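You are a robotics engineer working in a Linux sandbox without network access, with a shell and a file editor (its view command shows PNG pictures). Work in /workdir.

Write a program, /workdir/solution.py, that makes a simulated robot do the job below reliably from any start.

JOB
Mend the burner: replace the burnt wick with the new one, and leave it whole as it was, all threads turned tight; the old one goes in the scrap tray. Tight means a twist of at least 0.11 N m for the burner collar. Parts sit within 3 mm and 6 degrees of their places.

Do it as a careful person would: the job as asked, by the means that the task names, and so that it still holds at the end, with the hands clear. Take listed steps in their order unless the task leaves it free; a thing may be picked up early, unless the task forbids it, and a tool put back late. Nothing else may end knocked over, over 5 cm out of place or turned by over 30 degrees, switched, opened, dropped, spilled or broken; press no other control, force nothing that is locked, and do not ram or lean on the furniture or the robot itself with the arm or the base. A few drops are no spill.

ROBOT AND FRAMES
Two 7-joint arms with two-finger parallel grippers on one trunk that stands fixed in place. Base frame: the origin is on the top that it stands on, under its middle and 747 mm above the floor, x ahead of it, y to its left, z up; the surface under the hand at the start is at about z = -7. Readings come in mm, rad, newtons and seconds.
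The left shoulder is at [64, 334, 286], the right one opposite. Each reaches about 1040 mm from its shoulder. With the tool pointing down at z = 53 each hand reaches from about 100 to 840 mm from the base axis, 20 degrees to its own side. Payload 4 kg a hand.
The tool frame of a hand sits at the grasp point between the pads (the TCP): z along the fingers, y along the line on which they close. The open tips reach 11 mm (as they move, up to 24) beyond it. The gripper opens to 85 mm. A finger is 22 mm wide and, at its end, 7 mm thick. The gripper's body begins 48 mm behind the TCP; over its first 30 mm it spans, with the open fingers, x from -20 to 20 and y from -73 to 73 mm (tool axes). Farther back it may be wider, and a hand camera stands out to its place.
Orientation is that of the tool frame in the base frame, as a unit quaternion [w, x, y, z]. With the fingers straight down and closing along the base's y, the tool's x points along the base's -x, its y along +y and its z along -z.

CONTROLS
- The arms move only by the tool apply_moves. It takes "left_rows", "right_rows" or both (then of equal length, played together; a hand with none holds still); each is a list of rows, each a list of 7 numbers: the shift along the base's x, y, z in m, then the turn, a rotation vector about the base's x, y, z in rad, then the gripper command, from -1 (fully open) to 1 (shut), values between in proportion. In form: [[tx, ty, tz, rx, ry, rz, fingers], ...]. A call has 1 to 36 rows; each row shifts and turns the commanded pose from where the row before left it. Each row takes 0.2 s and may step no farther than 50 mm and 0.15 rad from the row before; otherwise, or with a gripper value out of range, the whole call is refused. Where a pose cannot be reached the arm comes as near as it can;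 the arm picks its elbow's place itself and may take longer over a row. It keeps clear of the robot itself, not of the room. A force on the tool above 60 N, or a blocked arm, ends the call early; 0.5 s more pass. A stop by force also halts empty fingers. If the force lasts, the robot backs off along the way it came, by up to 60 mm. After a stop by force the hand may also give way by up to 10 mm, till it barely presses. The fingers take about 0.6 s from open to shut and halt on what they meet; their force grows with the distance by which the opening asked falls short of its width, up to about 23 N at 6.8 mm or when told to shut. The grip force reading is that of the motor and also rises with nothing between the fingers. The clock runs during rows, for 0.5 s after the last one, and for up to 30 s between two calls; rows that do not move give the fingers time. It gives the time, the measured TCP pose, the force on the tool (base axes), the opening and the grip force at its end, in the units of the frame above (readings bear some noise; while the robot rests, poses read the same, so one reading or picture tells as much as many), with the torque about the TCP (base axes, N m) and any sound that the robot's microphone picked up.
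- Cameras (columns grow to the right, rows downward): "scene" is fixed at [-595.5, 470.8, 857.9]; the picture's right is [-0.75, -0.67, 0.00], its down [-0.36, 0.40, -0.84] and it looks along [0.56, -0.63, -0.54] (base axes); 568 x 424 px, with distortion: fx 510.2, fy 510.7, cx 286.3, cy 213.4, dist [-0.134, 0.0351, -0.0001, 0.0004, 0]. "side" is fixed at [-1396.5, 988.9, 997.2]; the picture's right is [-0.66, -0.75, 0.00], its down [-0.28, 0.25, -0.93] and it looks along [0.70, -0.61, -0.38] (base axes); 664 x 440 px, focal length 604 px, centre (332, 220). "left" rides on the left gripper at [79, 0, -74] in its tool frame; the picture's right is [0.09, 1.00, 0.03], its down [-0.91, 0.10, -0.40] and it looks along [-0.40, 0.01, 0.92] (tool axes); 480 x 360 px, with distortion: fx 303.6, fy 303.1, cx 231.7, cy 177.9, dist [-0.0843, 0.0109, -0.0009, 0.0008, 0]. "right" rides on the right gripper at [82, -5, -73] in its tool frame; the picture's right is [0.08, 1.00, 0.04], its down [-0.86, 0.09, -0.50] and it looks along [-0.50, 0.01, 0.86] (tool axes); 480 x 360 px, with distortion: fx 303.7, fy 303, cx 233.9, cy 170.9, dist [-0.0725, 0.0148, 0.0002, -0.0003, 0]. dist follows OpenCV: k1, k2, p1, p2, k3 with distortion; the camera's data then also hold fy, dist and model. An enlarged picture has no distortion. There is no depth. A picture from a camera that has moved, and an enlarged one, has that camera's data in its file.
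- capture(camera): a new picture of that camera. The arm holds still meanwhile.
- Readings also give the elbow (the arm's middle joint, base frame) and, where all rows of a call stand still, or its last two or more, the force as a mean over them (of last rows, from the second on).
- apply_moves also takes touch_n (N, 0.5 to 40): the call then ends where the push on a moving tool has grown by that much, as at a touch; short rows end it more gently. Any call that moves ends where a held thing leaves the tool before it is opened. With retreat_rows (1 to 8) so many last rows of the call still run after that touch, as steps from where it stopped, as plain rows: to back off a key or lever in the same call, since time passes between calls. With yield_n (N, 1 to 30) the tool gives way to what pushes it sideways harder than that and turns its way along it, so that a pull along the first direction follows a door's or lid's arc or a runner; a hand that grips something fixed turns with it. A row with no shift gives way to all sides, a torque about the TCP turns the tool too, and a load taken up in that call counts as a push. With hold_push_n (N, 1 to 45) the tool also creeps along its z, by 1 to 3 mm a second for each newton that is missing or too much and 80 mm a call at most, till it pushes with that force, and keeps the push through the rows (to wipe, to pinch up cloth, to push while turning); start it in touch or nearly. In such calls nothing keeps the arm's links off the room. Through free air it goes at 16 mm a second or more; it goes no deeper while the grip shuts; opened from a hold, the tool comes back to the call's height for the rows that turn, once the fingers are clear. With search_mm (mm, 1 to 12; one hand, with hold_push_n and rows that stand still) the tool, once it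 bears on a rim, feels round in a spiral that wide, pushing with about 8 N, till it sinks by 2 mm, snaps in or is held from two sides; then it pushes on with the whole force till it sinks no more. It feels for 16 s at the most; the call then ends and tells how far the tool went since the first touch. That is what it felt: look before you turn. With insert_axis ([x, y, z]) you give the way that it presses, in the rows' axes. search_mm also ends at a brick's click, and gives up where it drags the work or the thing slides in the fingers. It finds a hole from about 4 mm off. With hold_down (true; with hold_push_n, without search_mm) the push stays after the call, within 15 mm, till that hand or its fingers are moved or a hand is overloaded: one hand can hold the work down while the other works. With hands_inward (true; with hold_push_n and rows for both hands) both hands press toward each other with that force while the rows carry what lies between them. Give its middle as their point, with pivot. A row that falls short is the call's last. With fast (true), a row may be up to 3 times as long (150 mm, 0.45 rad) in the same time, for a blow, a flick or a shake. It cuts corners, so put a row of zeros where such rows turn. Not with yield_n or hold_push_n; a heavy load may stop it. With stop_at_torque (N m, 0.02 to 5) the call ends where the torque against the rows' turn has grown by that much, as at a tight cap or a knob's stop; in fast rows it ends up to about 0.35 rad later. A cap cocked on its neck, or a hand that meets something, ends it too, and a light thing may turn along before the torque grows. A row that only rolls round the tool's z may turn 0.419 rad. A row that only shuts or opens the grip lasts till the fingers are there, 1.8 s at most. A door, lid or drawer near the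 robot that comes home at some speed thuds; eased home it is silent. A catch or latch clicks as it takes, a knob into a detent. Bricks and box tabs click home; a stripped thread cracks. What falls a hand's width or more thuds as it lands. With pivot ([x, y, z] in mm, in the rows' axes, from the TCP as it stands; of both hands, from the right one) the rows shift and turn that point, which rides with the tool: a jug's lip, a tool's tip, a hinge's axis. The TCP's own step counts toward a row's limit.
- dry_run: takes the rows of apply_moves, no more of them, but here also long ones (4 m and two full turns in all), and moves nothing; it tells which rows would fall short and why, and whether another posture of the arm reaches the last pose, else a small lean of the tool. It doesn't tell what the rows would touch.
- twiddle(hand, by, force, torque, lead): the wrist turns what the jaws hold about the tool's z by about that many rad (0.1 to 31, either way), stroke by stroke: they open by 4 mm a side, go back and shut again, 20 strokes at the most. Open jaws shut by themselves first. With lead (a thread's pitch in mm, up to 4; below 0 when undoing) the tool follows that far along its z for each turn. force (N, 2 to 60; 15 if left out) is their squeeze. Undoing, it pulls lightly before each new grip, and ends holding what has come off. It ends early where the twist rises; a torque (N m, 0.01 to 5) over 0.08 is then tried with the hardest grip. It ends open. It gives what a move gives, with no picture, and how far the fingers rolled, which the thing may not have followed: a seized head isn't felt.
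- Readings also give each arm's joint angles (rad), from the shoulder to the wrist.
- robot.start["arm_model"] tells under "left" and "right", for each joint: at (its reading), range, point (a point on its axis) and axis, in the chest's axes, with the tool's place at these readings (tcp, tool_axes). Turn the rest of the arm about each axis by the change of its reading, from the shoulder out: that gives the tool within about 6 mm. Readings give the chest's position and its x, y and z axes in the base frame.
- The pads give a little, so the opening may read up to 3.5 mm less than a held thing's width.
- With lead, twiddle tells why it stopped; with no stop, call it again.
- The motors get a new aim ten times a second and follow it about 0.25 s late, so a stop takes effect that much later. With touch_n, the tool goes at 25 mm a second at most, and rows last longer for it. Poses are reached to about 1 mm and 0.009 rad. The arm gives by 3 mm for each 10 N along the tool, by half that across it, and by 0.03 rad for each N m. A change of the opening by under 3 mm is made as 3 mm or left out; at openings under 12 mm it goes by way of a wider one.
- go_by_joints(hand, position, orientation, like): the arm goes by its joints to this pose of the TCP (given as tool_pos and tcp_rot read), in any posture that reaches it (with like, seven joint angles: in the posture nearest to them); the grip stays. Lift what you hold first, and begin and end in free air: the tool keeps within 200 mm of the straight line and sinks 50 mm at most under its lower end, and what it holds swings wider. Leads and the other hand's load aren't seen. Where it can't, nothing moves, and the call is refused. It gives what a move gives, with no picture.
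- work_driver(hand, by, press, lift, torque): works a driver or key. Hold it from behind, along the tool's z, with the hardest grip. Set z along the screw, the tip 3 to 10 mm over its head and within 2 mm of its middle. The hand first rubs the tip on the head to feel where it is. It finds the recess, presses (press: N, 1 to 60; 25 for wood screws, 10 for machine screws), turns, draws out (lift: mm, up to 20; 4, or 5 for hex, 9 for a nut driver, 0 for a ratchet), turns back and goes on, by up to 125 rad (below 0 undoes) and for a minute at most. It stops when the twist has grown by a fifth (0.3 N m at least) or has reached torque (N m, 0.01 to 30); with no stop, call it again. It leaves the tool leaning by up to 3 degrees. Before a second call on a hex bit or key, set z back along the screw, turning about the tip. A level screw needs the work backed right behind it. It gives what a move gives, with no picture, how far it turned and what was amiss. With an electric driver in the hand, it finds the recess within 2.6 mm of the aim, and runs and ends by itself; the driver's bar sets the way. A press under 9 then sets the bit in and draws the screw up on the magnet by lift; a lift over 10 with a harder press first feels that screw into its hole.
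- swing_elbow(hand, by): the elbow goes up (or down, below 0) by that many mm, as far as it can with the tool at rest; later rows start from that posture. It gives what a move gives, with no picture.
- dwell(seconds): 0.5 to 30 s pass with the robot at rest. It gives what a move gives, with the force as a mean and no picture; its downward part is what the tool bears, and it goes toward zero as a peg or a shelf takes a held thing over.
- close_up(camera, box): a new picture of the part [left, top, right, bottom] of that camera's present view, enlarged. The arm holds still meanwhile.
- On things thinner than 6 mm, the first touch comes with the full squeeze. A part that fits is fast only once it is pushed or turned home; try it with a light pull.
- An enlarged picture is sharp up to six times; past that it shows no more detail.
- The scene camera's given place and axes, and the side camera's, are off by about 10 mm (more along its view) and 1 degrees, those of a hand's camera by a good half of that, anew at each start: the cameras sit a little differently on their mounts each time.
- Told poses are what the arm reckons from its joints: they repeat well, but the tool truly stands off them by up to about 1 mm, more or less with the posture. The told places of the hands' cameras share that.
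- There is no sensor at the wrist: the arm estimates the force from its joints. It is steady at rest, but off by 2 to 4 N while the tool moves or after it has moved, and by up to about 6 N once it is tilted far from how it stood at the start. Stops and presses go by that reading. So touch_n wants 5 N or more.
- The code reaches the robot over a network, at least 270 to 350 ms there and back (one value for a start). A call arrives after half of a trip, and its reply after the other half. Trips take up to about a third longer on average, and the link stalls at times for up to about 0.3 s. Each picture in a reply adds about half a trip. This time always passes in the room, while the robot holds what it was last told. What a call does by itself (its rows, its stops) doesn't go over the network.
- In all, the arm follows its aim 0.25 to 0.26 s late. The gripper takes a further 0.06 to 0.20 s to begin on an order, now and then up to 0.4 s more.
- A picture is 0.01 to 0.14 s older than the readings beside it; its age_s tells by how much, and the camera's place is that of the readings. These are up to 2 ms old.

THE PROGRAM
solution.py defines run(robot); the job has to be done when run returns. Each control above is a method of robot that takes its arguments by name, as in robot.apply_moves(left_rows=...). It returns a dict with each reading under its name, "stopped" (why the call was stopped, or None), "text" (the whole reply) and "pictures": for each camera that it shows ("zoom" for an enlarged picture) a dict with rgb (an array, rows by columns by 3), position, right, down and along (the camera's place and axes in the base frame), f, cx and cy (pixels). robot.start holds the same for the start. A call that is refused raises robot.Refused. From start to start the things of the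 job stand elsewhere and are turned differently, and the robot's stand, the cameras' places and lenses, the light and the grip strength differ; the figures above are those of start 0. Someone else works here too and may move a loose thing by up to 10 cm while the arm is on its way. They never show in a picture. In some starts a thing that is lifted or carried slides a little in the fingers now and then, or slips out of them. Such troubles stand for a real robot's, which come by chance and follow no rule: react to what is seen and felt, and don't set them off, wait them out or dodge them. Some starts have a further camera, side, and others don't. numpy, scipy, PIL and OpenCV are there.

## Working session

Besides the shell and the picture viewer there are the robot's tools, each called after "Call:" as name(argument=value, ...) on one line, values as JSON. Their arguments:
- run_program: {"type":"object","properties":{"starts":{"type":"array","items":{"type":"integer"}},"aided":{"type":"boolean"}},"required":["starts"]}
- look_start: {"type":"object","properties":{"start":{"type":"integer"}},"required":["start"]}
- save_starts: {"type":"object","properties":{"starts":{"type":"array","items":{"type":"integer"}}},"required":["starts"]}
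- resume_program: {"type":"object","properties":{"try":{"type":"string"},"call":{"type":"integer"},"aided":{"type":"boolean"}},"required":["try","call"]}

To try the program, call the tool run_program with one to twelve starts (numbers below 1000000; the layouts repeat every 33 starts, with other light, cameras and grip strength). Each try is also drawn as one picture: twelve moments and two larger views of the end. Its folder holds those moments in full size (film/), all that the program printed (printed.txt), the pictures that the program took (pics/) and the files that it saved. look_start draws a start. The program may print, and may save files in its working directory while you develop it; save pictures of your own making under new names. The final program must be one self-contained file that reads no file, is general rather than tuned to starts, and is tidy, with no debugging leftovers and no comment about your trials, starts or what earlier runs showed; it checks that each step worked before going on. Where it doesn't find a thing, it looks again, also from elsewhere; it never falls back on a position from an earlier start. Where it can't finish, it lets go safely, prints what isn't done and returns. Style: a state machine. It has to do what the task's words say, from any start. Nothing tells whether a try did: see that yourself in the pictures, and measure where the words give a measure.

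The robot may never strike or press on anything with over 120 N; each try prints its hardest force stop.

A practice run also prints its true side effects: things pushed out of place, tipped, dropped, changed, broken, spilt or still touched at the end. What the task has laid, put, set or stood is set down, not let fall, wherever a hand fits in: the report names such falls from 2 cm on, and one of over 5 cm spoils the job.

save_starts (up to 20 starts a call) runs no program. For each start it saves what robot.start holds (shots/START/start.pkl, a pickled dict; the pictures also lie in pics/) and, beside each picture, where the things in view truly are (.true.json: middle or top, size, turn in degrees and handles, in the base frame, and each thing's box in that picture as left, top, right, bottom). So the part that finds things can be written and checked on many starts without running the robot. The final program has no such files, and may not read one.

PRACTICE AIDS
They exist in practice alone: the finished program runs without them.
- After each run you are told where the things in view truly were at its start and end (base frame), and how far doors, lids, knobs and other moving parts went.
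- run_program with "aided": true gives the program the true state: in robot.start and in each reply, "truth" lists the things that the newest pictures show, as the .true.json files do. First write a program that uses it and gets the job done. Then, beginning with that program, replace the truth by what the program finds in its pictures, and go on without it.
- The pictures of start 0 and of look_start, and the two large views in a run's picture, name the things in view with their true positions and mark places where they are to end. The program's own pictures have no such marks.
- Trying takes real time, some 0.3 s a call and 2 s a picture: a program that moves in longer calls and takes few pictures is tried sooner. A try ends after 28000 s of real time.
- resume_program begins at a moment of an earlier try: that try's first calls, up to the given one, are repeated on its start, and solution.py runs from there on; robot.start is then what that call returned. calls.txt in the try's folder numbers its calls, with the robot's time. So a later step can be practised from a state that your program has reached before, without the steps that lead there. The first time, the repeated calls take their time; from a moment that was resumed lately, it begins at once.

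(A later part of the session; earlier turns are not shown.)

View /workdir/runs/002_start1/pics/000_scene.png

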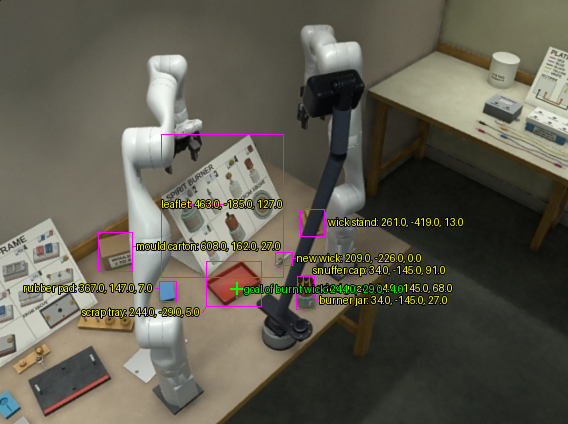

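```bash
cd /workdir; cat > tab.py <<'E'
import json,glob,pickle
import numpy as np
names=set()
for s in range(33):
    T={}
    for f in glob.glob(f'shots/{s}/pics/*.true.json'):
        for t in json.load(open(f))['things']:
            T[t['name']]=t; names.add(t['name'])
    d=pickle.load(open(f'shots/{s}/start.pkl','rb'))
    print(s, list(d['pictures']), d['pictures']['scene']['position'], 'L',d['left_tool_pos'],'R',d['right_tool_pos'])
    for n in ['burner jar','wind guard','snuffer cap','new wick','wick stand','scrap tray','leaflet','burner collar','burnt wick']:
        if n in T:
            t=T[n]; print('    ',n,{k:v for k,v in t.items() if k not in('name','box')})
print(names)
E
python3 tab.py | sed 's/\.0//g; s/foot_top_z/z/; s/'"'"'//g'
```

```text
0 [scene, right, left, side] [-595.5  470.8  857.9] L [456.6, -52.5, 365.9] R [423.3, -462.6, 361.6]
     burner jar {centre: [45, -189, 28], size: [60, 60, 70], yaw: -104, tilt: 0, z: [-7, 63]}
     wind guard {centre: [45, -189, 69], size: [50, 50, 43], yaw: -104, tilt: 0, z: [47, 90]}
     snuffer cap {centre: [45, -189, 91], size: [19, 19, 45], yaw: -104, tilt: 0, z: [68, 114]}
     new wick {centre: [-9, -544, 2], size: [22, 22, 86], yaw: 118, tilt: 82, z: [-14, 19]}
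     scrap tray {top: [193, -90, -3], size: [131, 108], yaw: -104}
     leaflet {centre: [435, -317, 131], size: [434, 199, 274], yaw: -77, tilt: 0, z: [-7, 268]}
1 [scene, right, left, side] [-660.3  636.5 1286.8] L [458.1, -38.8, 365.5] R [376.1, -538.3, 327.7]
     burner jar {centre: [34, -145, 27], size: [61, 61, 72], yaw: -67, tilt: 0, z: [-9, 63]}
     wind guard {centre: [34, -145, 68], size: [51, 51, 44], yaw: -67, tilt: 0, z: [46, 90]}
     snuffer cap {centre: [34, -145, 91], size: [19, 19, 46], yaw: -67, tilt: 0, z: [68, 114]}
     new wick {centre: [209, -226, 0], size: [22, 22, 87], yaw: -173, tilt: 82, z: [-17, 17]}
     wick stand {centre: [261, -419, 13], size: [116, 63, 42], yaw: -34, tilt: 0, z: [-9, 34]}
     scrap tray {centre: [244, -29, 5], size: [147, 108, 27], yaw: -95, tilt: 0, z: [-9, 18]}
     leaflet {centre: [463, -185, 127], size: [430, 197, 271], yaw: -81, tilt: 0, z: [-9, 263]}
     burner collar {centre: [34, -145, 61], size: [33, 33, 15], yaw: -67, tilt: 0, z: [53, 68]}
2 [scene, right, left, side] [  539.5 -1205.6   655.1] L [455.9, -57.9, 365.3] R [425.5, -620.6, 306.1]
     burner jar {centre: [563, -587, 27], size: [57, 57, 67], yaw: -58, tilt: 0, z: [-6, 61]}
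     wind guard {centre: [563, -587, 66], size: [48, 48, 41], yaw: -58, tilt: 0, z: [45, 86]}
     snuffer cap {centre: [563, -587, 87], size: [18, 18, 43], yaw: -58, tilt: 0, z: [65, 109]}
     new wick {centre: [455, -500, 2], size: [21, 21, 82], yaw: -172, tilt: 82, z: [-13, 18]}
     wick stand {centre: [617, -710, 14], size: [108, 59, 39], yaw: -106, tilt: 0, z: [-6, 33]}
     scrap tray {centre: [411, -346, 7], size: [146, 118, 27], yaw: -46, tilt: 0, z: [-6, 21]}
     burner collar {centre: [563, -587, 59], size: [31, 31, 14], yaw: -58, tilt: 0, z: [52, 66]}
     burnt wick {centre: [563, -587, 47], size: [21, 21, 82], yaw: -58, tilt: 0, z: [6, 87]}
3 [scene, right, left, side] [-227.   445.5  715.4] L [458.7, -25.6, 367.9] R [432.3, -454, 259.2]
     burner jar {centre: [166, -105, 30], size: [63, 63, 73], yaw: -179, tilt: 0, z: [-7, 67]}
     wind guard {centre: [166, -105, 72], size: [53, 53, 45], yaw: -179, tilt: 0, z: [49, 95]}
     snuffer cap {centre: [166, -105, 96], size: [19, 19, 48], yaw: -179, tilt: 0, z: [72, 119]}
     new wick {centre: [73, -181, 2], size: [23, 23, 90], yaw: 2, tilt: 82, z: [-15, 20]}
     wick stand {centre: [226, -208, 15], size: [119, 65, 43], yaw: -69, tilt: 0, z: [-7, 36]}
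     scrap tray {top: [182, 90, -3], size: [141, 107], yaw: -77}
     leaflet {centre: [501, -12, 117], size: [393, 180, 248], yaw: -100, tilt: 0, z: [-7, 242]}
4 [scene, right, left, side] [ -482.3 -1561.2  1199.3] L [459.4, -19.4, 366.2] R [206.2, -781.8, 286]
     burner jar {centre: [199, -562, 28], size: [57, 57, 66], yaw: -77, tilt: 0, z: [-5, 61]}
     wind guard {centre: [199, -562, 66], size: [48, 48, 41], yaw: -77, tilt: 0, z: [45, 87]}
     snuffer cap {centre: [199, -562, 87], size: [18, 18, 43], yaw: -77, tilt: 0, z: [66, 109]}
     new wick {centre: [311, -647, 3], size: [21, 21, 81], yaw: 168, tilt: 82, z: [-13, 19]}
     wick stand {centre: [337, -867, 14], size: [107, 59, 39], yaw: -87, tilt: 180, z: [-5, 34]}
     scrap tray {top: [315, -404, -2], size: [147, 105], yaw: -83}
     leaflet {centre: [534, 236, 129], size: [424, 195, 268], yaw: -78, tilt: 0, z: [-5, 263]}
     burner collar {centre: [199, -562, 59], size: [30, 30, 14], yaw: -77, tilt: 0, z: [52, 66]}
     burnt wick {centre: [199, -562, 47], size: [21, 21, 81], yaw: -77, tilt: 0, z: [6, 87]}
5 [scene, right, left, side] [  512.3 -1278.9   675.7] L [455.6, -63, 368.6] R [417.1, -482.6, 332.1]
     burner jar {centre: [547, -640, 34], size: [61, 61, 72], yaw: -38, tilt: 0, z: [-2, 70]}
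     wind guard {centre: [547, -640, 75], size: [51, 51, 44], yaw: -38, tilt: 0, z: [53, 97]}
     snuffer cap {centre: [547, -640, 98], size: [19, 19, 46], yaw: -38, tilt: 0, z: [75, 121]}
     new wick {centre: [458, -585, 7], size: [22, 22, 87], yaw: 93, tilt: 82, z: [-10, 24]}
     scrap tray {centre: [444, -367, 12], size: [146, 112, 27], yaw: -44, tilt: 0, z: [-2, 25]}
     leaflet {centre: [723, -524, 125], size: [403, 185, 254], yaw: -45, tilt: 0, z: [-2, 253]}
     burner collar {centre: [547, -640, 67], size: [33, 33, 15], yaw: -38, tilt: 0, z: [60, 75]}
     burnt wick {centre: [547, -640, 55], size: [22, 22, 87], yaw: -38, tilt: 0, z: [11, 98]}
6 [scene, right, left, side] [  347.9 -1247.3   707.8] L [454.1, -71.8, 369] R [206.2, -781.7, 296.9]
     burner jar {centre: [440, -729, 31], size: [58, 58, 68], yaw: -105, tilt: 0, z: [-3, 65]}
     wind guard {centre: [440, -729, 70], size: [49, 49, 42], yaw: -105, tilt: 0, z: [49, 91]}
     snuffer cap {centre: [440, -729, 91], size: [18, 18, 44], yaw: -105, tilt: 0, z: [70, 113]}
     new wick {centre: [361, -555, 6], size: [21, 21, 83], yaw: 98, tilt: 82, z: [-10, 22]}
     scrap tray {top: [412, -372, 2], size: [130, 105], yaw: -56}
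     burner collar {centre: [440, -729, 63], size: [31, 31, 14], yaw: -105, tilt: 0, z: [56, 70]}
     burnt wick {centre: [440, -729, 50], size: [21, 21, 83], yaw: -105, tilt: 0, z: [9, 92]}
7 [scene, right, left, side] [-291.9  353.  1197.6] L [459, -23.3, 367.9] R [466.7, -491.1, 336.4]
     burner jar {centre: [181, -129, 30], size: [60, 60, 70], yaw: -91, tilt: 0, z: [-5, 65]}
     wind guard {centre: [181, -129, 70], size: [50, 50, 43], yaw: -91, tilt: 0, z: [48, 92]}
     snuffer cap {centre: [181, -129, 92], size: [19, 19, 45], yaw: -91, tilt: 0, z: [70, 115]}
     new wick {centre: [176, 0, 4], size: [22, 22, 86], yaw: 30, tilt: 82, z: [-13, 20]}
     scrap tray {top: [203, 139, -1], size: [131, 101], yaw: -81}
     leaflet {centre: [387, 93, 122], size: [402, 184, 254], yaw: -82, tilt: 0, z: [-5, 249]}
     burner collar {centre: [181, -129, 63], size: [32, 32, 14], yaw: -91, tilt: 0, z: [55, 70]}
8 [scene, right, left, side] [-166.4  341.1  884.4] L [452.4, -82.3, 340.8] R [453.3, -622.8, 309.1]
     burner jar {centre: [67, -106, 29], size: [58, 58, 68], yaw: -132, tilt: 0, z: [-5, 63]}
     wind guard {centre: [67, -106, 69], size: [49, 49, 42], yaw: -132, tilt: 0, z: [47, 90]}
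     snuffer cap {centre: [67, -106, 90], size: [18, 18, 44], yaw: -132, tilt: 0, z: [68, 112]}
     new wick {centre: [273, -85, 4], size: [21, 21, 83], yaw: 40, tilt: 82, z: [-12, 20]}
     scrap tray {top: [230, 162, -1], size: [136, 101], yaw: -87}
     leaflet {centre: [427, -69, 128], size: [420, 193, 265], yaw: -83, tilt: 0, z: [-5, 260]}
     burner collar {centre: [67, -106, 61], size: [31, 31, 14], yaw: -132, tilt: 0, z: [54, 68]}
9 [scene, right, left, side] [-309.5  587.   861.7] L [543.1, -2.5, 299.2] R [359.6, -514, 346.1]
     burner jar {centre: [259, -298, 29], size: [56, 56, 66], yaw: -63, tilt: 0, z: [-4, 62]}
     wind guard {centre: [259, -298, 67], size: [47, 47, 41], yaw: -63, tilt: 0, z: [47, 88]}
     snuffer cap {centre: [259, -298, 88], size: [17, 17, 43], yaw: -63, tilt: 0, z: [67, 110]}
     new wick {centre: [144, -392, 5], size: [21, 21, 81], yaw: 122, tilt: 82, z: [-11, 20]}
     wick stand {centre: [286, -485, 16], size: [107, 58, 39], yaw: -55, tilt: 0, z: [-4, 35]}
     scrap tray {centre: [266, -14, 9], size: [140, 117, 26], yaw: -96, tilt: 0, z: [-4, 22]}
     leaflet {centre: [500, -148, 133], size: [434, 199, 274], yaw: -96, tilt: 0, z: [-4, 270]}
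     burner collar {centre: [259, -298, 60], size: [30, 30, 14], yaw: -63, tilt: 0, z: [53, 67]}
10 [scene, right, left, side] [-331.3  244.6  685.6] L [458.5, 40.8, 373.7] R [365.4, -280.1, 345.9]
     burner jar {centre: [267, -93, 35], size: [63, 63, 74], yaw: -69, tilt: 0, z: [-1, 72]}
     wind guard {centre: [267, -93, 78], size: [53, 53, 45], yaw: -69, tilt: 0, z: [55, 100]}
     snuffer cap {centre: [267, -93, 101], size: [19, 19, 48], yaw: -69, tilt: 0, z: [77, 125]}
     new wick {centre: [161, -57, 8], size: [23, 23, 90], yaw: 82, tilt: 82, z: [-10, 25]}
     wick stand {centre: [207, -268, 20], size: [119, 65, 43], yaw: -28, tilt: 0, z: [-1, 42]}
     scrap tray {top: [189, 168, 3], size: [136, 103], yaw: -73}
     leaflet {centre: [397, 143, 136], size: [434, 199, 274], yaw: -74, tilt: 0, z: [-1, 273]}
     burner collar {centre: [267, -93, 70], size: [34, 34, 15], yaw: -69, tilt: 0, z: [62, 77]}
     burnt wick {centre: [267, -93, 57], size: [23, 23, 90], yaw: -69, tilt: 0, z: [12, 101]}
11 [scene, right, left, side] [  52.6 -911.6  831.8] L [459.6, -5.2, 366.7] R [393.3, -610, 263]
     burner jar {centre: [214, -378, 29], size: [54, 54, 63], yaw: 5, tilt: 0, z: [-3, 60]}
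     wind guard {centre: [214, -378, 65], size: [45, 45, 39], yaw: 5, tilt: 0, z: [45, 84]}
     snuffer cap {centre: [214, -378, 85], size: [17, 17, 41], yaw: 5, tilt: 0, z: [65, 105]}
     new wick {centre: [345, -276, 5], size: [20, 20, 77], yaw: -125, tilt: 82, z: [-10, 20]}
     wick stand {centre: [251, -572, 16], size: [102, 56, 37], yaw: -129, tilt: 0, z: [-3, 34]}
     scrap tray {centre: [262, -136, 9], size: [145, 113, 25], yaw: -67, tilt: 0, z: [-3, 22]}
     leaflet {centre: [513, -178, 125], size: [406, 186, 256], yaw: -79, tilt: 0, z: [-3, 254]}
     burner collar {centre: [214, -378, 58], size: [29, 29, 13], yaw: 5, tilt: 0, z: [52, 65]}
12 [scene, right, left, side] [-192.1 -543.7  817.4] L [427.6, 168.8, 312.4] R [475.5, -262.9, 288.1]
     burner jar {centre: [141, 41, 29], size: [58, 58, 68], yaw: -129, tilt: 0, z: [-5, 63]}
     wind guard {centre: [141, 41, 68], size: [49, 49, 42], yaw: -129, tilt: 0, z: [47, 89]}
     snuffer cap {centre: [141, 41, 90], size: [18, 18, 44], yaw: -129, tilt: 0, z: [68, 112]}
     new wick {centre: [38, -216, 3], size: [21, 21, 83], yaw: -173, tilt: 82, z: [-13, 19]}
     wick stand {centre: [218, -253, 15], size: [111, 60, 40], yaw: 105, tilt: 180, z: [-5, 35]}
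     scrap tray {centre: [170, -104, 6], size: [152, 112, 23], yaw: 4, tilt: 0, z: [-5, 18]}
     leaflet {centre: [371, 77, 122], size: [402, 185, 254], yaw: -87, tilt: 0, z: [-5, 249]}
     burnt wick {centre: [141, 41, 48], size: [21, 21, 83], yaw: -129, tilt: 0, z: [7, 90]}
13 [scene, right, left, side] [-120.4  323.3  696.9] L [456.1, -59.7, 369.9] R [403.5, -480, 337.6]
14 [scene, right, left, side] [-344.8  845.5 1366. ] L [453.8, -73.8, 364.8] R [426.1, -620.2, 320.1]
     burner jar {centre: [153, -207, 27], size: [54, 54, 63], yaw: -64, tilt: 0, z: [-5, 58]}
     wind guard {centre: [153, -207, 63], size: [45, 45, 39], yaw: -64, tilt: 0, z: [44, 83]}
     snuffer cap {centre: [153, -207, 83], size: [17, 17, 41], yaw: -64, tilt: 0, z: [63, 104]}
     new wick {centre: [365, -298, 3], size: [20, 20, 77], yaw: 4, tilt: 82, z: [-12, 18]}
     scrap tray {centre: [272, 77, 8], size: [162, 106, 26], yaw: -97, tilt: 0, z: [-5, 21]}
     leaflet {centre: [497, 2, 130], size: [426, 195, 269], yaw: -86, tilt: 0, z: [-5, 264]}
     burnt wick {centre: [153, -207, 45], size: [20, 20, 77], yaw: -64, tilt: 0, z: [6, 84]}
15 [scene, right, left, side] [426.4 329.3 802.5] L [458.3, -34.6, 362.2] R [476.9, -600.1, 276.1]
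     burner jar {centre: [91, -219, 25], size: [56, 56, 66], yaw: -124, tilt: 0, z: [-8, 58]}
     wind guard {centre: [91, -219, 63], size: [48, 48, 41], yaw: -124, tilt: 0, z: [43, 84]}
     snuffer cap {centre: [91, -219, 84], size: [18, 18, 43], yaw: -124, tilt: 0, z: [63, 106]}
     new wick {centre: [157, -275, 1], size: [21, 21, 81], yaw: 60, tilt: 82, z: [-15, 16]}
     scrap tray {centre: [229, -83, 5], size: [147, 109, 25], yaw: -112, tilt: 0, z: [-8, 18]}
     leaflet {centre: [432, -215, 129], size: [434, 199, 274], yaw: -88, tilt: 0, z: [-8, 266]}
     burner collar {centre: [91, -219, 56], size: [30, 30, 14], yaw: -124, tilt: 0, z: [49, 63]}
16 [scene, right, left, side] [-123.1  353.6  874. ] L [537.2, 81.5, 341.5] R [464.6, -359, 311.8]
     burner jar {centre: [110, -51, 23], size: [54, 54, 64], yaw: 2, tilt: 0, z: [-9, 55]}
     wind guard {centre: [110, -51, 60], size: [46, 46, 39], yaw: 2, tilt: 0, z: [40, 79]}
     snuffer cap {centre: [110, -51, 80], size: [17, 17, 41], yaw: 2, tilt: 0, z: [59, 101]}
     new wick {centre: [119, -153, -1], size: [20, 20, 78], yaw: -36, tilt: 82, z: [-16, 14]}
     wick stand {centre: [192, -246, 10], size: [103, 56, 38], yaw: -90, tilt: 0, z: [-9, 29]}
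     scrap tray {top: [213, 150, -5], size: [141, 98], yaw: -86}
     leaflet {centre: [410, -110, 128], size: [434, 199, 274], yaw: -97, tilt: 0, z: [-9, 265]}
     burner collar {centre: [110, -51, 53], size: [29, 29, 13], yaw: 2, tilt: 0, z: [46, 60]}
17 [scene, right, left, side] [-370.2  178.4 1153.8] L [543.8, -8, 305.1] R [440.3, -449.4, 271]
     burner jar {centre: [99, -36, 32], size: [62, 62, 72], yaw: -73, tilt: 0, z: [-4, 69]}
     wind guard {centre: [99, -36, 74], size: [52, 52, 45], yaw: -73, tilt: 0, z: [52, 96]}
     snuffer cap {centre: [99, -36, 97], size: [19, 19, 47], yaw: -73, tilt: 0, z: [74, 120]}
     new wick {centre: [327, -301, 5], size: [23, 23, 88], yaw: 7, tilt: 82, z: [-12, 22]}
     wick stand {centre: [177, -248, 18], size: [117, 64, 43], yaw: -131, tilt: 0, z: [-4, 39]}
     scrap tray {centre: [238, -50, 8], size: [156, 104, 24], yaw: 96, tilt: 0, z: [-4, 21]}
     leaflet {centre: [493, -113, 134], size: [437, 200, 276], yaw: -73, tilt: 0, z: [-4, 272]}
     burner collar {centre: [99, -36, 66], size: [33, 33, 15], yaw: -73, tilt: 0, z: [59, 74]}
     burnt wick {centre: [99, -36, 53], size: [23, 23, 88], yaw: -73, tilt: 0, z: [9, 97]}
18 [scene, right, left, side] [-126.   222.2  946.6] L [459.6, -12.7, 367.7] R [438.9, -611.3, 270.5]
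     burner jar {centre: [202, -236, 30], size: [56, 56, 66], yaw: -87, tilt: 0, z: [-3, 63]}
     wind guard {centre: [202, -236, 68], size: [47, 47, 41], yaw: -87, tilt: 0, z: [47, 88]}
     snuffer cap {centre: [202, -236, 89], size: [17, 17, 43], yaw: -87, tilt: 0, z: [67, 110]}
     new wick {centre: [11, -178, 5], size: [21, 21, 81], yaw: -158, tilt: 82, z: [-11, 21]}
     wick stand {centre: [185, -455, 16], size: [107, 58, 39], yaw: -44, tilt: 0, z: [-3, 36]}
     scrap tray {top: [185, -119, 1], size: [130, 94], yaw: 90}
     leaflet {centre: [456, -114, 129], size: [418, 192, 264], yaw: -98, tilt: 0, z: [-3, 261]}
     burner collar {centre: [202, -236, 61], size: [30, 30, 14], yaw: -87, tilt: 0, z: [54, 67]}
19 [scene, right, left, side] [-546.4  322.7 1006.5] L [454, -76, 362.5] R [421.2, -623.4, 308.2]
     burner jar {centre: [259, -170, 25], size: [59, 59, 69], yaw: -100, tilt: 0, z: [-10, 59]}
     wind guard {centre: [259, -170, 64], size: [49, 49, 42], yaw: -100, tilt: 0, z: [43, 85]}
     snuffer cap {centre: [259, -170, 86], size: [18, 18, 44], yaw: -100, tilt: 0, z: [64, 108]}
     new wick {centre: [94, -237, -1], size: [21, 21, 84], yaw: -60, tilt: 82, z: [-17, 15]}
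     scrap tray {centre: [217, 0, 3], size: [145, 112, 25], yaw: -178, tilt: 0, z: [-10, 15]}
     leaflet {centre: [520, -71, 113], size: [389, 179, 246], yaw: -78, tilt: 0, z: [-10, 236]}
20 [scene, right, left, side] [ 114.8 -834.9  822.4] L [459.1, -28.6, 366.8] R [396.7, -585.5, 366.1]
     burner jar {centre: [281, -193, 29], size: [60, 60, 71], yaw: -67, tilt: 0, z: [-6, 64]}
     wind guard {centre: [281, -193, 69], size: [51, 51, 44], yaw: -67, tilt: 0, z: [48, 91]}
     snuffer cap {centre: [281, -193, 92], size: [19, 19, 46], yaw: -67, tilt: 0, z: [69, 115]}
     new wick {centre: [194, -63, 2], size: [22, 22, 86], yaw: -76, tilt: 82, z: [-14, 19]}
     scrap tray {centre: [276, 76, 7], size: [142, 106, 26], yaw: -104, tilt: 0, z: [-6, 19]}
     leaflet {centre: [488, -113, 121], size: [403, 185, 255], yaw: -74, tilt: 0, z: [-6, 248]}
     burner collar {centre: [281, -193, 62], size: [32, 32, 15], yaw: -67, tilt: 0, z: [55, 69]}
21 [scene, right, left, side] [ 110.6 1174.6  897.1] L [403.8, 533.8, 344.2] R [371.4, 60.7, 325.6]
     burner jar {centre: [177, 200, 31], size: [54, 54, 63], yaw: 56, tilt: 0, z: [0, 63]}
     wind guard {centre: [177, 200, 68], size: [45, 45, 39], yaw: 56, tilt: 0, z: [48, 87]}
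     snuffer cap {centre: [177, 200, 88], size: [17, 17, 41], yaw: 56, tilt: 0, z: [67, 108]}
     new wick {centre: [171, 69, 8], size: [20, 20, 77], yaw: -170, tilt: 82, z: [-7, 23]}
     scrap tray {top: [107, -126, 4], size: [134, 98], yaw: 115}
22 [scene, right, left, side] [-471.1  433.4  999.7] L [450.9, -88, 259.4] R [437, -506.3, 313.4]
     burner jar {centre: [112, -105, 26], size: [54, 54, 64], yaw: -35, tilt: 0, z: [-6, 58]}
     wind guard {centre: [112, -105, 63], size: [46, 46, 39], yaw: -35, tilt: 0, z: [43, 82]}
     snuffer cap {centre: [112, -105, 83], size: [17, 17, 41], yaw: -35, tilt: 0, z: [62, 103]}
     new wick {centre: [209, -264, 2], size: [20, 20, 78], yaw: 83, tilt: 82, z: [-13, 17]}
     wick stand {centre: [109, -487, 13], size: [103, 56, 37], yaw: -50, tilt: 0, z: [-6, 32]}
     scrap tray {centre: [253, -23, 6], size: [158, 119, 24], yaw: -91, tilt: 0, z: [-6, 18]}
     leaflet {centre: [477, -155, 123], size: [407, 187, 257], yaw: -85, tilt: 0, z: [-6, 251]}
23 [scene, right, left, side] [ 282.3 -685.7  721.9] L [365.4, 90.4, 358] R [348.3, -300.8, 358.2]
     burner jar {centre: [123, -51, 30], size: [56, 56, 66], yaw: -79, tilt: 0, z: [-3, 62]}
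     wind guard {centre: [123, -51, 67], size: [47, 47, 40], yaw: -79, tilt: 0, z: [47, 87]}
     snuffer cap {centre: [123, -51, 88], size: [17, 17, 42], yaw: -79, tilt: 0, z: [67, 109]}
     new wick {centre: [287, -69, 5], size: [20, 20, 80], yaw: 59, tilt: 82, z: [-10, 21]}
     wick stand {centre: [311, -299, 16], size: [106, 58, 39], yaw: -119, tilt: 180, z: [-3, 35]}
     scrap tray {centre: [260, 103, 9], size: [159, 109, 25], yaw: -84, tilt: 0, z: [-3, 22]}
     leaflet {centre: [533, -44, 125], size: [406, 186, 256], yaw: -67, tilt: 0, z: [-3, 253]}
24 [scene, right, left, side] [424.1 815.3 935.6] L [448.2, 102.7, 260.4] R [489.9, -306.8, 303.3]
     burner jar {centre: [202, -43, 27], size: [55, 55, 65], yaw: -60, tilt: 0, z: [-5, 60]}
     wind guard {centre: [202, -43, 65], size: [47, 47, 40], yaw: -60, tilt: 0, z: [44, 85]}
     snuffer cap {centre: [202, -43, 85], size: [17, 17, 42], yaw: -60, tilt: 0, z: [64, 106]}
     new wick {centre: [272, -155, 3], size: [20, 20, 79], yaw: 1, tilt: 82, z: [-13, 18]}
     wick stand {centre: [206, -215, 14], size: [105, 57, 38], yaw: -49, tilt: 0, z: [-5, 33]}
     scrap tray {centre: [241, 133, 6], size: [151, 104, 23], yaw: -90, tilt: 0, z: [-5, 18]}
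     leaflet {centre: [452, 15, 131], size: [433, 199, 274], yaw: -84, tilt: 0, z: [-5, 268]}
     burner collar {centre: [202, -43, 58], size: [30, 30, 13], yaw: -60, tilt: 0, z: [51, 64]}
25 [scene, right, left, side] [-56.6 450.7 703.1] L [432.4, 158.1, 270.9] R [459.5, -289.6, 261.5]
     burner jar {centre: [257, -24, 25], size: [59, 59, 69], yaw: -48, tilt: 0, z: [-10, 59]}
     wind guard {centre: [257, -24, 64], size: [49, 49, 42], yaw: -48, tilt: 0, z: [43, 85]}
     snuffer cap {centre: [257, -24, 86], size: [18, 18, 44], yaw: -48, tilt: 0, z: [64, 108]}
     new wick {centre: [262, -184, -1], size: [21, 21, 84], yaw: -34, tilt: 82, z: [-17, 15]}
     wick stand {centre: [269, -345, 11], size: [111, 61, 40], yaw: 147, tilt: 180, z: [-10, 31]}
     scrap tray {centre: [227, 110, 3], size: [158, 109, 26], yaw: -87, tilt: 0, z: [-10, 16]}
     leaflet {centre: [493, 24, 128], size: [437, 201, 276], yaw: -98, tilt: 0, z: [-10, 267]}
     burner collar {centre: [257, -24, 57], size: [31, 31, 14], yaw: -48, tilt: 0, z: [50, 64]}
     burnt wick {centre: [257, -24, 44], size: [21, 21, 84], yaw: -48, tilt: 0, z: [2, 86]}
26 [scene, right, left, side] [-366.8  386.4 1060.4] L [459.2, 23.2, 362.4] R [438.2, -485.1, 304.1]
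     burner jar {centre: [316, -89, 24], size: [58, 58, 68], yaw: -129, tilt: 0, z: [-10, 58]}
     wind guard {centre: [316, -89, 63], size: [49, 49, 42], yaw: -129, tilt: 0, z: [42, 85]}
     snuffer cap {centre: [316, -89, 85], size: [18, 18, 44], yaw: -129, tilt: 0, z: [63, 107]}
     new wick {centre: [251, -200, -1], size: [21, 21, 83], yaw: -96, tilt: 82, z: [-17, 15]}
     wick stand {centre: [218, -293, 10], size: [111, 60, 40], yaw: -42, tilt: 0, z: [-10, 30]}
     scrap tray {top: [122, -109, -6], size: [130, 95], yaw: -169}
     leaflet {centre: [458, 6, 120], size: [412, 189, 260], yaw: -84, tilt: 0, z: [-10, 250]}
     burner collar {centre: [316, -89, 56], size: [31, 31, 14], yaw: -129, tilt: 0, z: [49, 63]}
27 [scene, right, left, side] [-310.7  384.9  700.2] L [417.5, 192.6, 365.9] R [449.6, -94.3, 268.3]
     burner jar {centre: [236, -7, 28], size: [54, 54, 64], yaw: -170, tilt: 0, z: [-4, 60]}
     wind guard {centre: [236, -7, 64], size: [46, 46, 39], yaw: -170, tilt: 0, z: [45, 84]}
     snuffer cap {centre: [236, -7, 84], size: [17, 17, 41], yaw: -170, tilt: 0, z: [64, 105]}
     new wick {centre: [152, 19, 4], size: [20, 20, 78], yaw: -173, tilt: 82, z: [-11, 19]}
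     wick stand {centre: [187, -269, 15], size: [103, 56, 37], yaw: -76, tilt: 0, z: [-4, 33]}
     scrap tray {centre: [197, 182, 8], size: [156, 107, 23], yaw: -76, tilt: 0, z: [-4, 19]}
     leaflet {centre: [451, 160, 132], size: [430, 197, 272], yaw: -81, tilt: 0, z: [-4, 268]}
     burnt wick {centre: [236, -7, 46], size: [20, 20, 78], yaw: -170, tilt: 0, z: [7, 85]}
28 [scene, right, left, side] [-276.5  538.5 1068.3] L [459.5, -18.6, 371.2] R [445.9, -547.4, 276]
     burner jar {centre: [266, -135, 33], size: [56, 56, 66], yaw: -127, tilt: 0, z: [0, 66]}
     wind guard {centre: [266, -135, 71], size: [47, 47, 41], yaw: -127, tilt: 0, z: [50, 91]}
     snuffer cap {centre: [266, -135, 92], size: [17, 17, 43], yaw: -127, tilt: 0, z: [70, 113]}
     new wick {centre: [98, -90, 8], size: [21, 21, 80], yaw: 93, tilt: 82, z: [-7, 24]}
     wick stand {centre: [243, -383, 19], size: [106, 58, 39], yaw: -35, tilt: 0, z: [0, 39]}
     scrap tray {centre: [251, 37, 12], size: [156, 115, 24], yaw: -83, tilt: 0, z: [0, 24]}
     leaflet {centre: [456, -237, 129], size: [410, 188, 259], yaw: -97, tilt: 0, z: [0, 259]}
29 [scene, right, left, side] [647.3 258.4 811.1] L [458.1, -37.7, 368.8] R [518.5, -537.6, 282.5]
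     burner jar {centre: [119, -190, 31], size: [59, 59, 69], yaw: -46, tilt: 0, z: [-4, 65]}
     wind guard {centre: [119, -190, 70], size: [50, 50, 43], yaw: -46, tilt: 0, z: [49, 92]}
     snuffer cap {centre: [119, -190, 92], size: [18, 18, 45], yaw: -46, tilt: 0, z: [70, 115]}
     new wick {centre: [243, -168, 5], size: [22, 22, 84], yaw: -100, tilt: 82, z: [-12, 21]}
     scrap tray {centre: [227, 0, 9], size: [149, 114, 27], yaw: 66, tilt: 0, z: [-4, 23]}
     leaflet {centre: [509, -159, 125], size: [408, 187, 258], yaw: -87, tilt: 0, z: [-4, 254]}
     burnt wick {centre: [119, -190, 50], size: [22, 22, 84], yaw: -46, tilt: 0, z: [8, 93]}
30 [scene, right, left, side] [-116.  -363.4  834.7] L [403.5, 220.1, 353.5] R [356.8, -121.3, 361.1]
     burner jar {centre: [247, 8, 33], size: [57, 57, 67], yaw: -122, tilt: 0, z: [-1, 66]}
     wind guard {centre: [247, 8, 71], size: [48, 48, 41], yaw: -122, tilt: 0, z: [50, 92]}
     snuffer cap {centre: [247, 8, 92], size: [18, 18, 43], yaw: -122, tilt: 0, z: [71, 114]}
     new wick {centre: [152, -77, 8], size: [21, 21, 82], yaw: 34, tilt: 82, z: [-8, 24]}
     wick stand {centre: [269, -196, 19], size: [108, 59, 39], yaw: -69, tilt: 0, z: [-1, 39]}
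     scrap tray {centre: [182, 177, 12], size: [148, 117, 26], yaw: -78, tilt: 0, z: [-1, 25]}
     leaflet {centre: [481, -49, 130], size: [413, 190, 261], yaw: -89, tilt: 0, z: [-1, 261]}
     burner collar {centre: [247, 8, 64], size: [31, 31, 14], yaw: -122, tilt: 0, z: [57, 71]}
31 [scene, right, left, side] [  -71.7 -1451.1  1323.9] L [458.2, -39.5, 370.2] R [466.1, -575.5, 301]
     burner jar {centre: [197, -335, 32], size: [61, 61, 71], yaw: -87, tilt: 0, z: [-3, 68]}
     wind guard {centre: [197, -335, 73], size: [51, 51, 44], yaw: -87, tilt: 0, z: [51, 95]}
     snuffer cap {centre: [197, -335, 96], size: [19, 19, 46], yaw: -87, tilt: 0, z: [73, 119]}
     new wick {centre: [220, -436, 6], size: [22, 22, 87], yaw: 42, tilt: 82, z: [-11, 23]}
     wick stand {centre: [339, -595, 18], size: [116, 63, 42], yaw: -138, tilt: 0, z: [-3, 39]}
     scrap tray {centre: [287, -143, 10], size: [146, 102, 26], yaw: -76, tilt: 0, z: [-3, 22]}
     leaflet {centre: [571, -285, 127], size: [414, 190, 262], yaw: -70, tilt: 0, z: [-3, 258]}
     burnt wick {centre: [197, -335, 53], size: [22, 22, 87], yaw: -87, tilt: 0, z: [9, 96]}
32 [scene, right, left, side] [  228.1 -1144.    712.2] L [543.6, -14.3, 277] R [430.1, -635.6, 279.7]
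     burner jar {centre: [272, -563, 27], size: [57, 57, 67], yaw: 5, tilt: 0, z: [-6, 61]}
     wind guard {centre: [272, -563, 66], size: [48, 48, 42], yaw: 5, tilt: 0, z: [45, 87]}
     snuffer cap {centre: [272, -563, 87], size: [18, 18, 43], yaw: 5, tilt: 0, z: [66, 109]}
     new wick {centre: [192, -676, 2], size: [21, 21, 82], yaw: -43, tilt: 82, z: [-14, 18]}
     wick stand {centre: [358, -634, 14], size: [109, 59, 40], yaw: -127, tilt: 0, z: [-6, 33]}
     scrap tray {centre: [304, -413, 6], size: [156, 112, 25], yaw: 169, tilt: 0, z: [-6, 19]}
     leaflet {centre: [566, 369, 127], size: [423, 194, 267], yaw: -79, tilt: 0, z: [-6, 261]}
     burner collar {centre: [272, -563, 59], size: [31, 31, 14], yaw: 5, tilt: 0, z: [52, 66]}
{wick stand, burnt wick, snuffer cap, thumb nut, scrap tray, guide pin, burner jar, pin block, cover plate, mould carton, wind guard, rubber pad, wooden block, burner collar, new wick, leaflet}
```

```bash
cd /workdir; cat > mont.py <<'E'
import sys
from PIL import Image, ImageDraw
def mont(files,out,cols=3,scale=1.0,labels=None):
    ims=[Image.open(f).convert('RGB') for f in files]
    w=int(max(i.width for i in ims)*scale);h=int(max(i.height for i in ims)*scale)
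    rows=(len(ims)+cols-1)//cols
    M=Image.new('RGB',(w*cols,h*rows))
    for k,i in enumerate(ims):
        s=min(w/i.width,h/i.height)
        i=i.resize((int(i.width*s),int(i.height*s)),Image.LANCZOS)
        ImageDraw.Draw(i).text((3,3),labels[k] if labels else '/'.join(files[k].split('/')[-3:]),fill=(255,255,0))
        M.paste(i,((k%cols)*w,(k//cols)*h))
    M.save(out)
if __name__=='__main__':
    mont(sys.argv[4:],sys.argv[1],int(sys.argv[2]),float(sys.argv[3]))
E
python3 mont.py pics/m1.png 3 1 shots/{2,4,12,21,23,29}/pics/000_scene.png
cat > solution.py <<'E'
import numpy as np
def run(robot):
    s=robot.start
    print(s.get('truth'))
    r=robot.close_up(camera='scene',box=[110,110,280,280])
    print(r['text'])
    print({k:(v if k!='rgb' else v.shape) for k,v in r['pictures']['zoom'].items()})
    r=robot.close_up(camera='scene',box=[215,255,310,326])
    r=robot.close_up(camera='scene',box=[300,210,395,281])
    r=robot.close_up(camera='right',box=[160,0,480,240])
    r=robot.close_up(camera='left',box=[0,0,240,180])
    print(r['text'])
    print(dir(robot))
E
```

```text
(no output)
```

View /workdir/pics/m1.png

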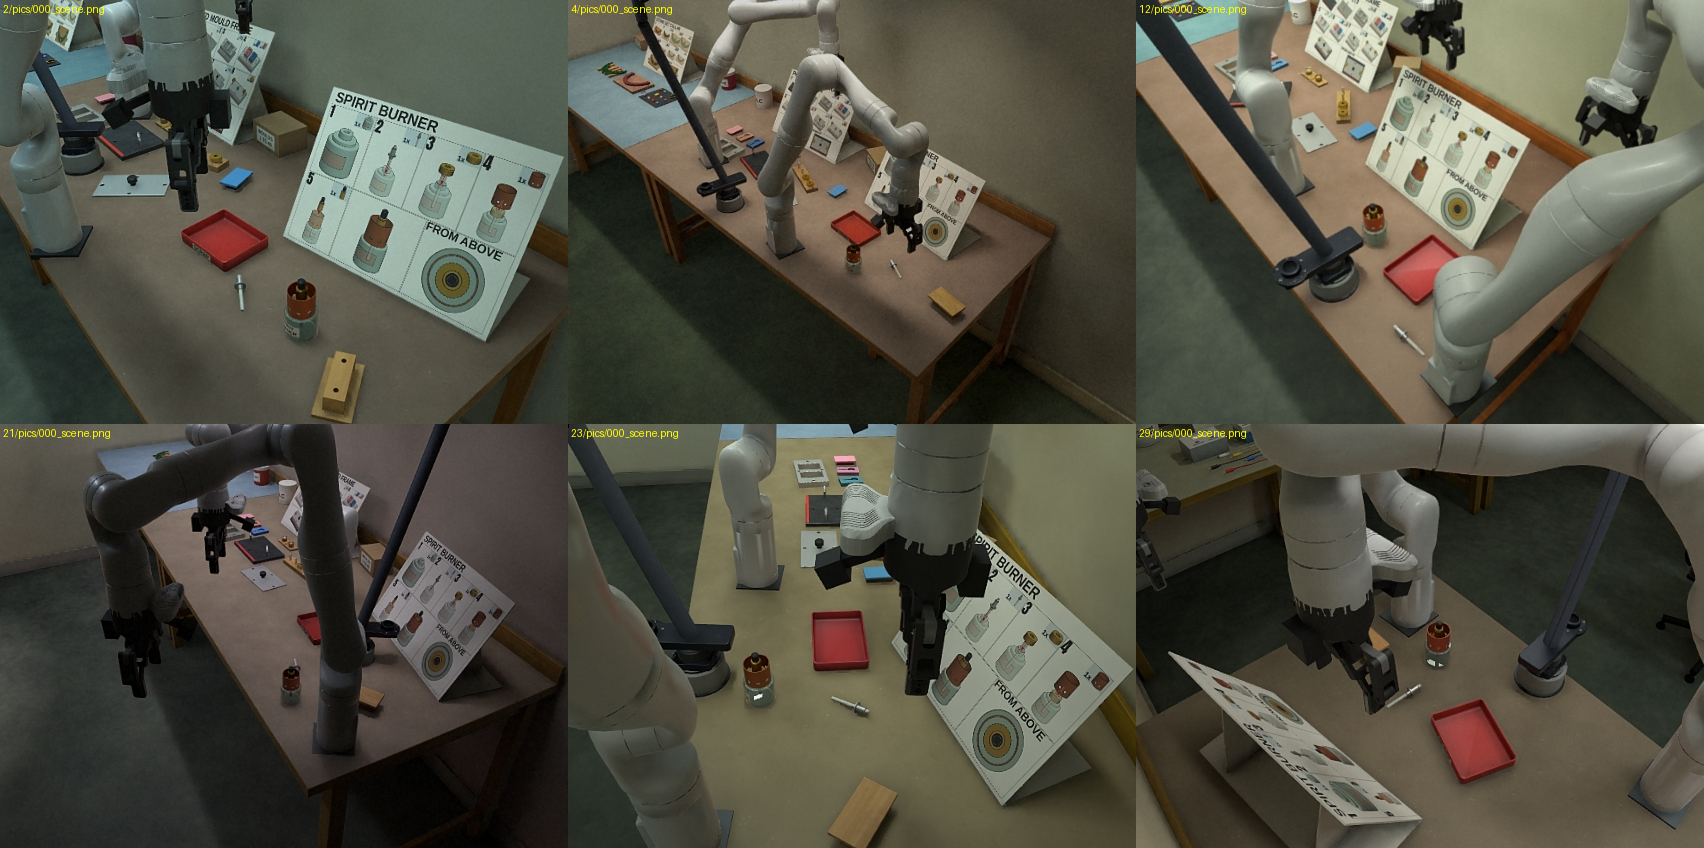

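Call:
run_program(starts=[0], aided=true)

```text
start 0: the program ran to its end; ended at 3 s after 5 calls; force stops 0; side effects: none; picture: runs/004_start0/film.png
truly, at the start (base frame, mm): burner jar middle [45.0, -189.0, 28.0], turned -104.0 degrees; new wick middle [-9.0, -544.0, 2.0], turned 118.0 degrees; wind guard middle [45.0, -189.0, 69.0], turned -104.0 degrees; snuffer cap middle [45.0, -189.0, 91.0], turned -104.0 degrees; scrap tray top [193.0, -90.0, -3.0], turned -104.0 degrees; leaflet middle [435.0, -317.0, 131.0], turned -77.0 degrees; mould carton middle [626.0, 137.0, 31.0], turned -100.0 degrees; thumb nut middle [449.0, 185.0, 17.0], turned -41.0 degrees; rubber pad middle [329.0, 167.0, 9.0], turned -44.0 degrees; thumb nut middle [413.0, 216.0, 17.0], turned -41.0 degrees; wooden block middle [329.0, 167.0, -1.0], turned -44.0 degrees
truly, at the end (base frame, mm): burner jar middle [45.0, -189.0, 28.0], turned -104.0 degrees; new wick middle [-9.0, -544.0, 2.0], turned 118.0 degrees; wind guard middle [45.0, -189.0, 69.0], turned -104.0 degrees; snuffer cap middle [45.0, -189.0, 91.0], turned -104.0 degrees; scrap tray top [193.0, -90.0, -3.0], turned -104.0 degrees; leaflet middle [435.0, -317.0, 131.0], turned -77.0 degrees; mould carton middle [626.0, 137.0, 31.0], turned -100.0 degrees; thumb nut middle [449.0, 185.0, 17.0], turned -41.0 degrees; rubber pad middle [329.0, 167.0, 9.0], turned -44.0 degrees; thumb nut middle [413.0, 216.0, 17.0], turned -41.0 degrees; wooden block middle [329.0, 167.0, -1.0], turned -44.0 degrees
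[{'name': 'burner jar', 'centre': [45.0, -189.0, 28.0], 'size': [60.0, 60.0, 70.0], 'yaw': -104.0, 'tilt': 0, 'foot_top_z': [-7.0, 63.0]}, {'name': 'new wick', 'centre': [-9.0, -544.0, 2.0], 'size': [22.0, 22.0, 86.0], 'yaw': 118.0, 'tilt': 82, 'foot_top_z': [-14.0, 19.0]}, {'name': 'wind guard', 'centre': [45.0, -189.0, 69.0], 'size': [50.0, 50.0, 43.0], 'yaw': -104.0, 'tilt': 0, 'foot_top_z': [47.0, 90.0]}, {'name': 'snuffer cap', 'centre': [45.0, -189.0, 91.0], 'size': [19.0, 19.0, 45.0], 'yaw': -104.0, 'tilt': 0, 'foot_top_z': [68.0, 114.0]}, {'name': 'scrap tray', 'top': [193.0, -90.0, -3.0], 'size': [131.0, 108.0], 'yaw': -104.0}, {'name': 'leaflet', 'centre': [435.0, -317.0, 131.0], 'size': [434.0, 199.0, 274.0], 'yaw': -77.0, 'tilt': 0, 'foot_top_z': [-7.0, 268.0]}, {'name': 'mould carton', 'centre': [626.0, 137.0, 31.0], 'size': [121.0, 93.0, 75.0], 'yaw': -100.0, 'tilt': 0, 'foot_top_z': [-7.0, 68.0]}, {'name': 'thumb nut', 'centre': [449.0, 185.0, 17.0], 'size': [29.0, 29.0, 15.0], 'yaw': -41.0, 'tilt': 0, 'foot_top_z': [9.0, 24.0]}, {'name': 'rubber pad', 'centre': [329.0, 167.0, 9.0], 'size': [47.0, 73.0, 7.0], 'yaw': -44.0, 'tilt': 0, 'foot_top_z': [5.0, 12.0]}, {'name': 'thumb nut', 'centre': [413.0, 216.0, 17.0], 'size': [29.0, 29.0, 15.0], 'yaw': -41.0, 'tilt': 0, 'foot_top_z': [9.0, 24.0]}, {'name': 'wooden block', 'centre': [329.0, 167.0, -1.0], 'size': [31.0, 58.0, 12.0], 'yaw': -44.0, 'tilt': 0, 'foot_top_z': [-7.0, 5.0]}]
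2.43 times; it has an f, cx and cy of its own
{'position': array([-595.5,  470.8,  857.9]), 'right': array([-0.7456, -0.6663,  0.    ]), 'down': array([-0.3593,  0.4021, -0.8421]), 'along': array([ 0.5611, -0.6279, -0.5393]), 'f': 1239.5, 'cx': 510.5, 'cy': 256.3, 'age_s': 0.084, 'rgb': (421, 568, 3)}
1.83 times; it has an f, cx and cy of its own
['Refused', '__class__', '__copy__', '__deepcopy__', '__delattr__', '__dict__', '__dir__', '__doc__', '__eq__', '__firstlineno__', '__format__', '__ge__', '__getattr__', '__getattribute__', '__getstate__', '__gt__', '__hash__', '__init__', '__init_subclass__', '__le__', '__lt__', '__module__', '__ne__', '__new__', '__reduce__', '__reduce_ex__', '__repr__', '__setattr__', '__sizeof__', '__static_attributes__', '__str__', '__subclasshook__', '__weakref__', '_answer', '_n', 'start']
```

```bash
cd /workdir; ls -R runs/004_start0; cat runs/004_start0/calls.txt; python3 mont.py pics/m1.png 3 1 runs/004_start0/pics/*zoom*.png
```

```text
runs/004_start0:
calls.txt
film
film.png
pics
printed.txt
solution.py

runs/004_start0/film:
00_0s.png
01_0s.png
02_0s.png
03_0s.png
04_0s.png
05_0s.png
06_3s.png
07_3s.png
08_3s.png
09_3s.png
10_3s.png
11_3s.png

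runs/004_start0/pics:
000_left.json
000_left.png
000_right.json
000_right.png
000_scene.json
000_scene.png
000_side.json
000_side.png
001_zoom.json
001_zoom.png
002_zoom.json
002_zoom.png
003_zoom.json
003_zoom.png
004_zoom.json
004_zoom.png
005_zoom.json
005_zoom.png
1 0.2 s close_up
2 0.8 s close_up
3 1.3 s close_up
4 1.8 s close_up
5 2.4 s close_up
```

View /workdir/pics/m1.png

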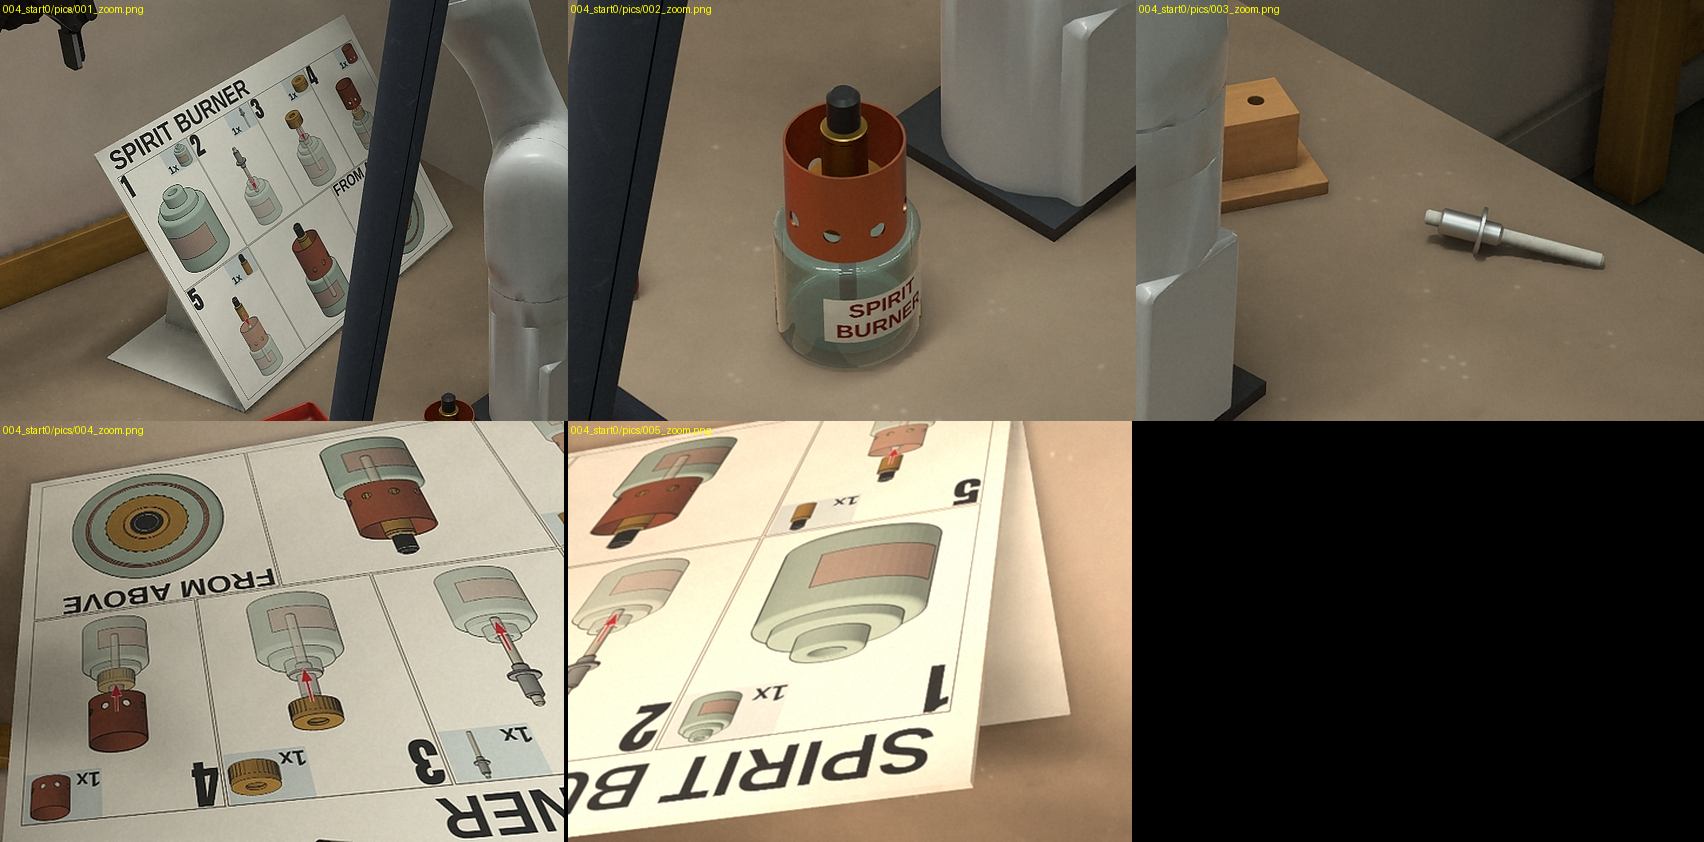

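Call:
save_starts(starts=[33,35,46,54,66,79])

```text
shots/33: start.pkl, pics/000_scene.true.json, pics/000_right.true.json, pics/000_left.true.json, pics/000_side.true.json
shots/35: start.pkl, pics/000_scene.true.json, pics/000_right.true.json, pics/000_left.true.json, pics/000_side.true.json
shots/46: start.pkl, 
shots/54: start.pkl, pics/000_scene.true.json, pics/000_right.true.json, pics/000_left.true.json, pics/000_side.true.json
shots/66: start.pkl, pics/000_scene.true.json, pics/000_right.true.json, pics/000_left.true.json, pics/000_side.true.json
shots/79: start.pkl, 
```

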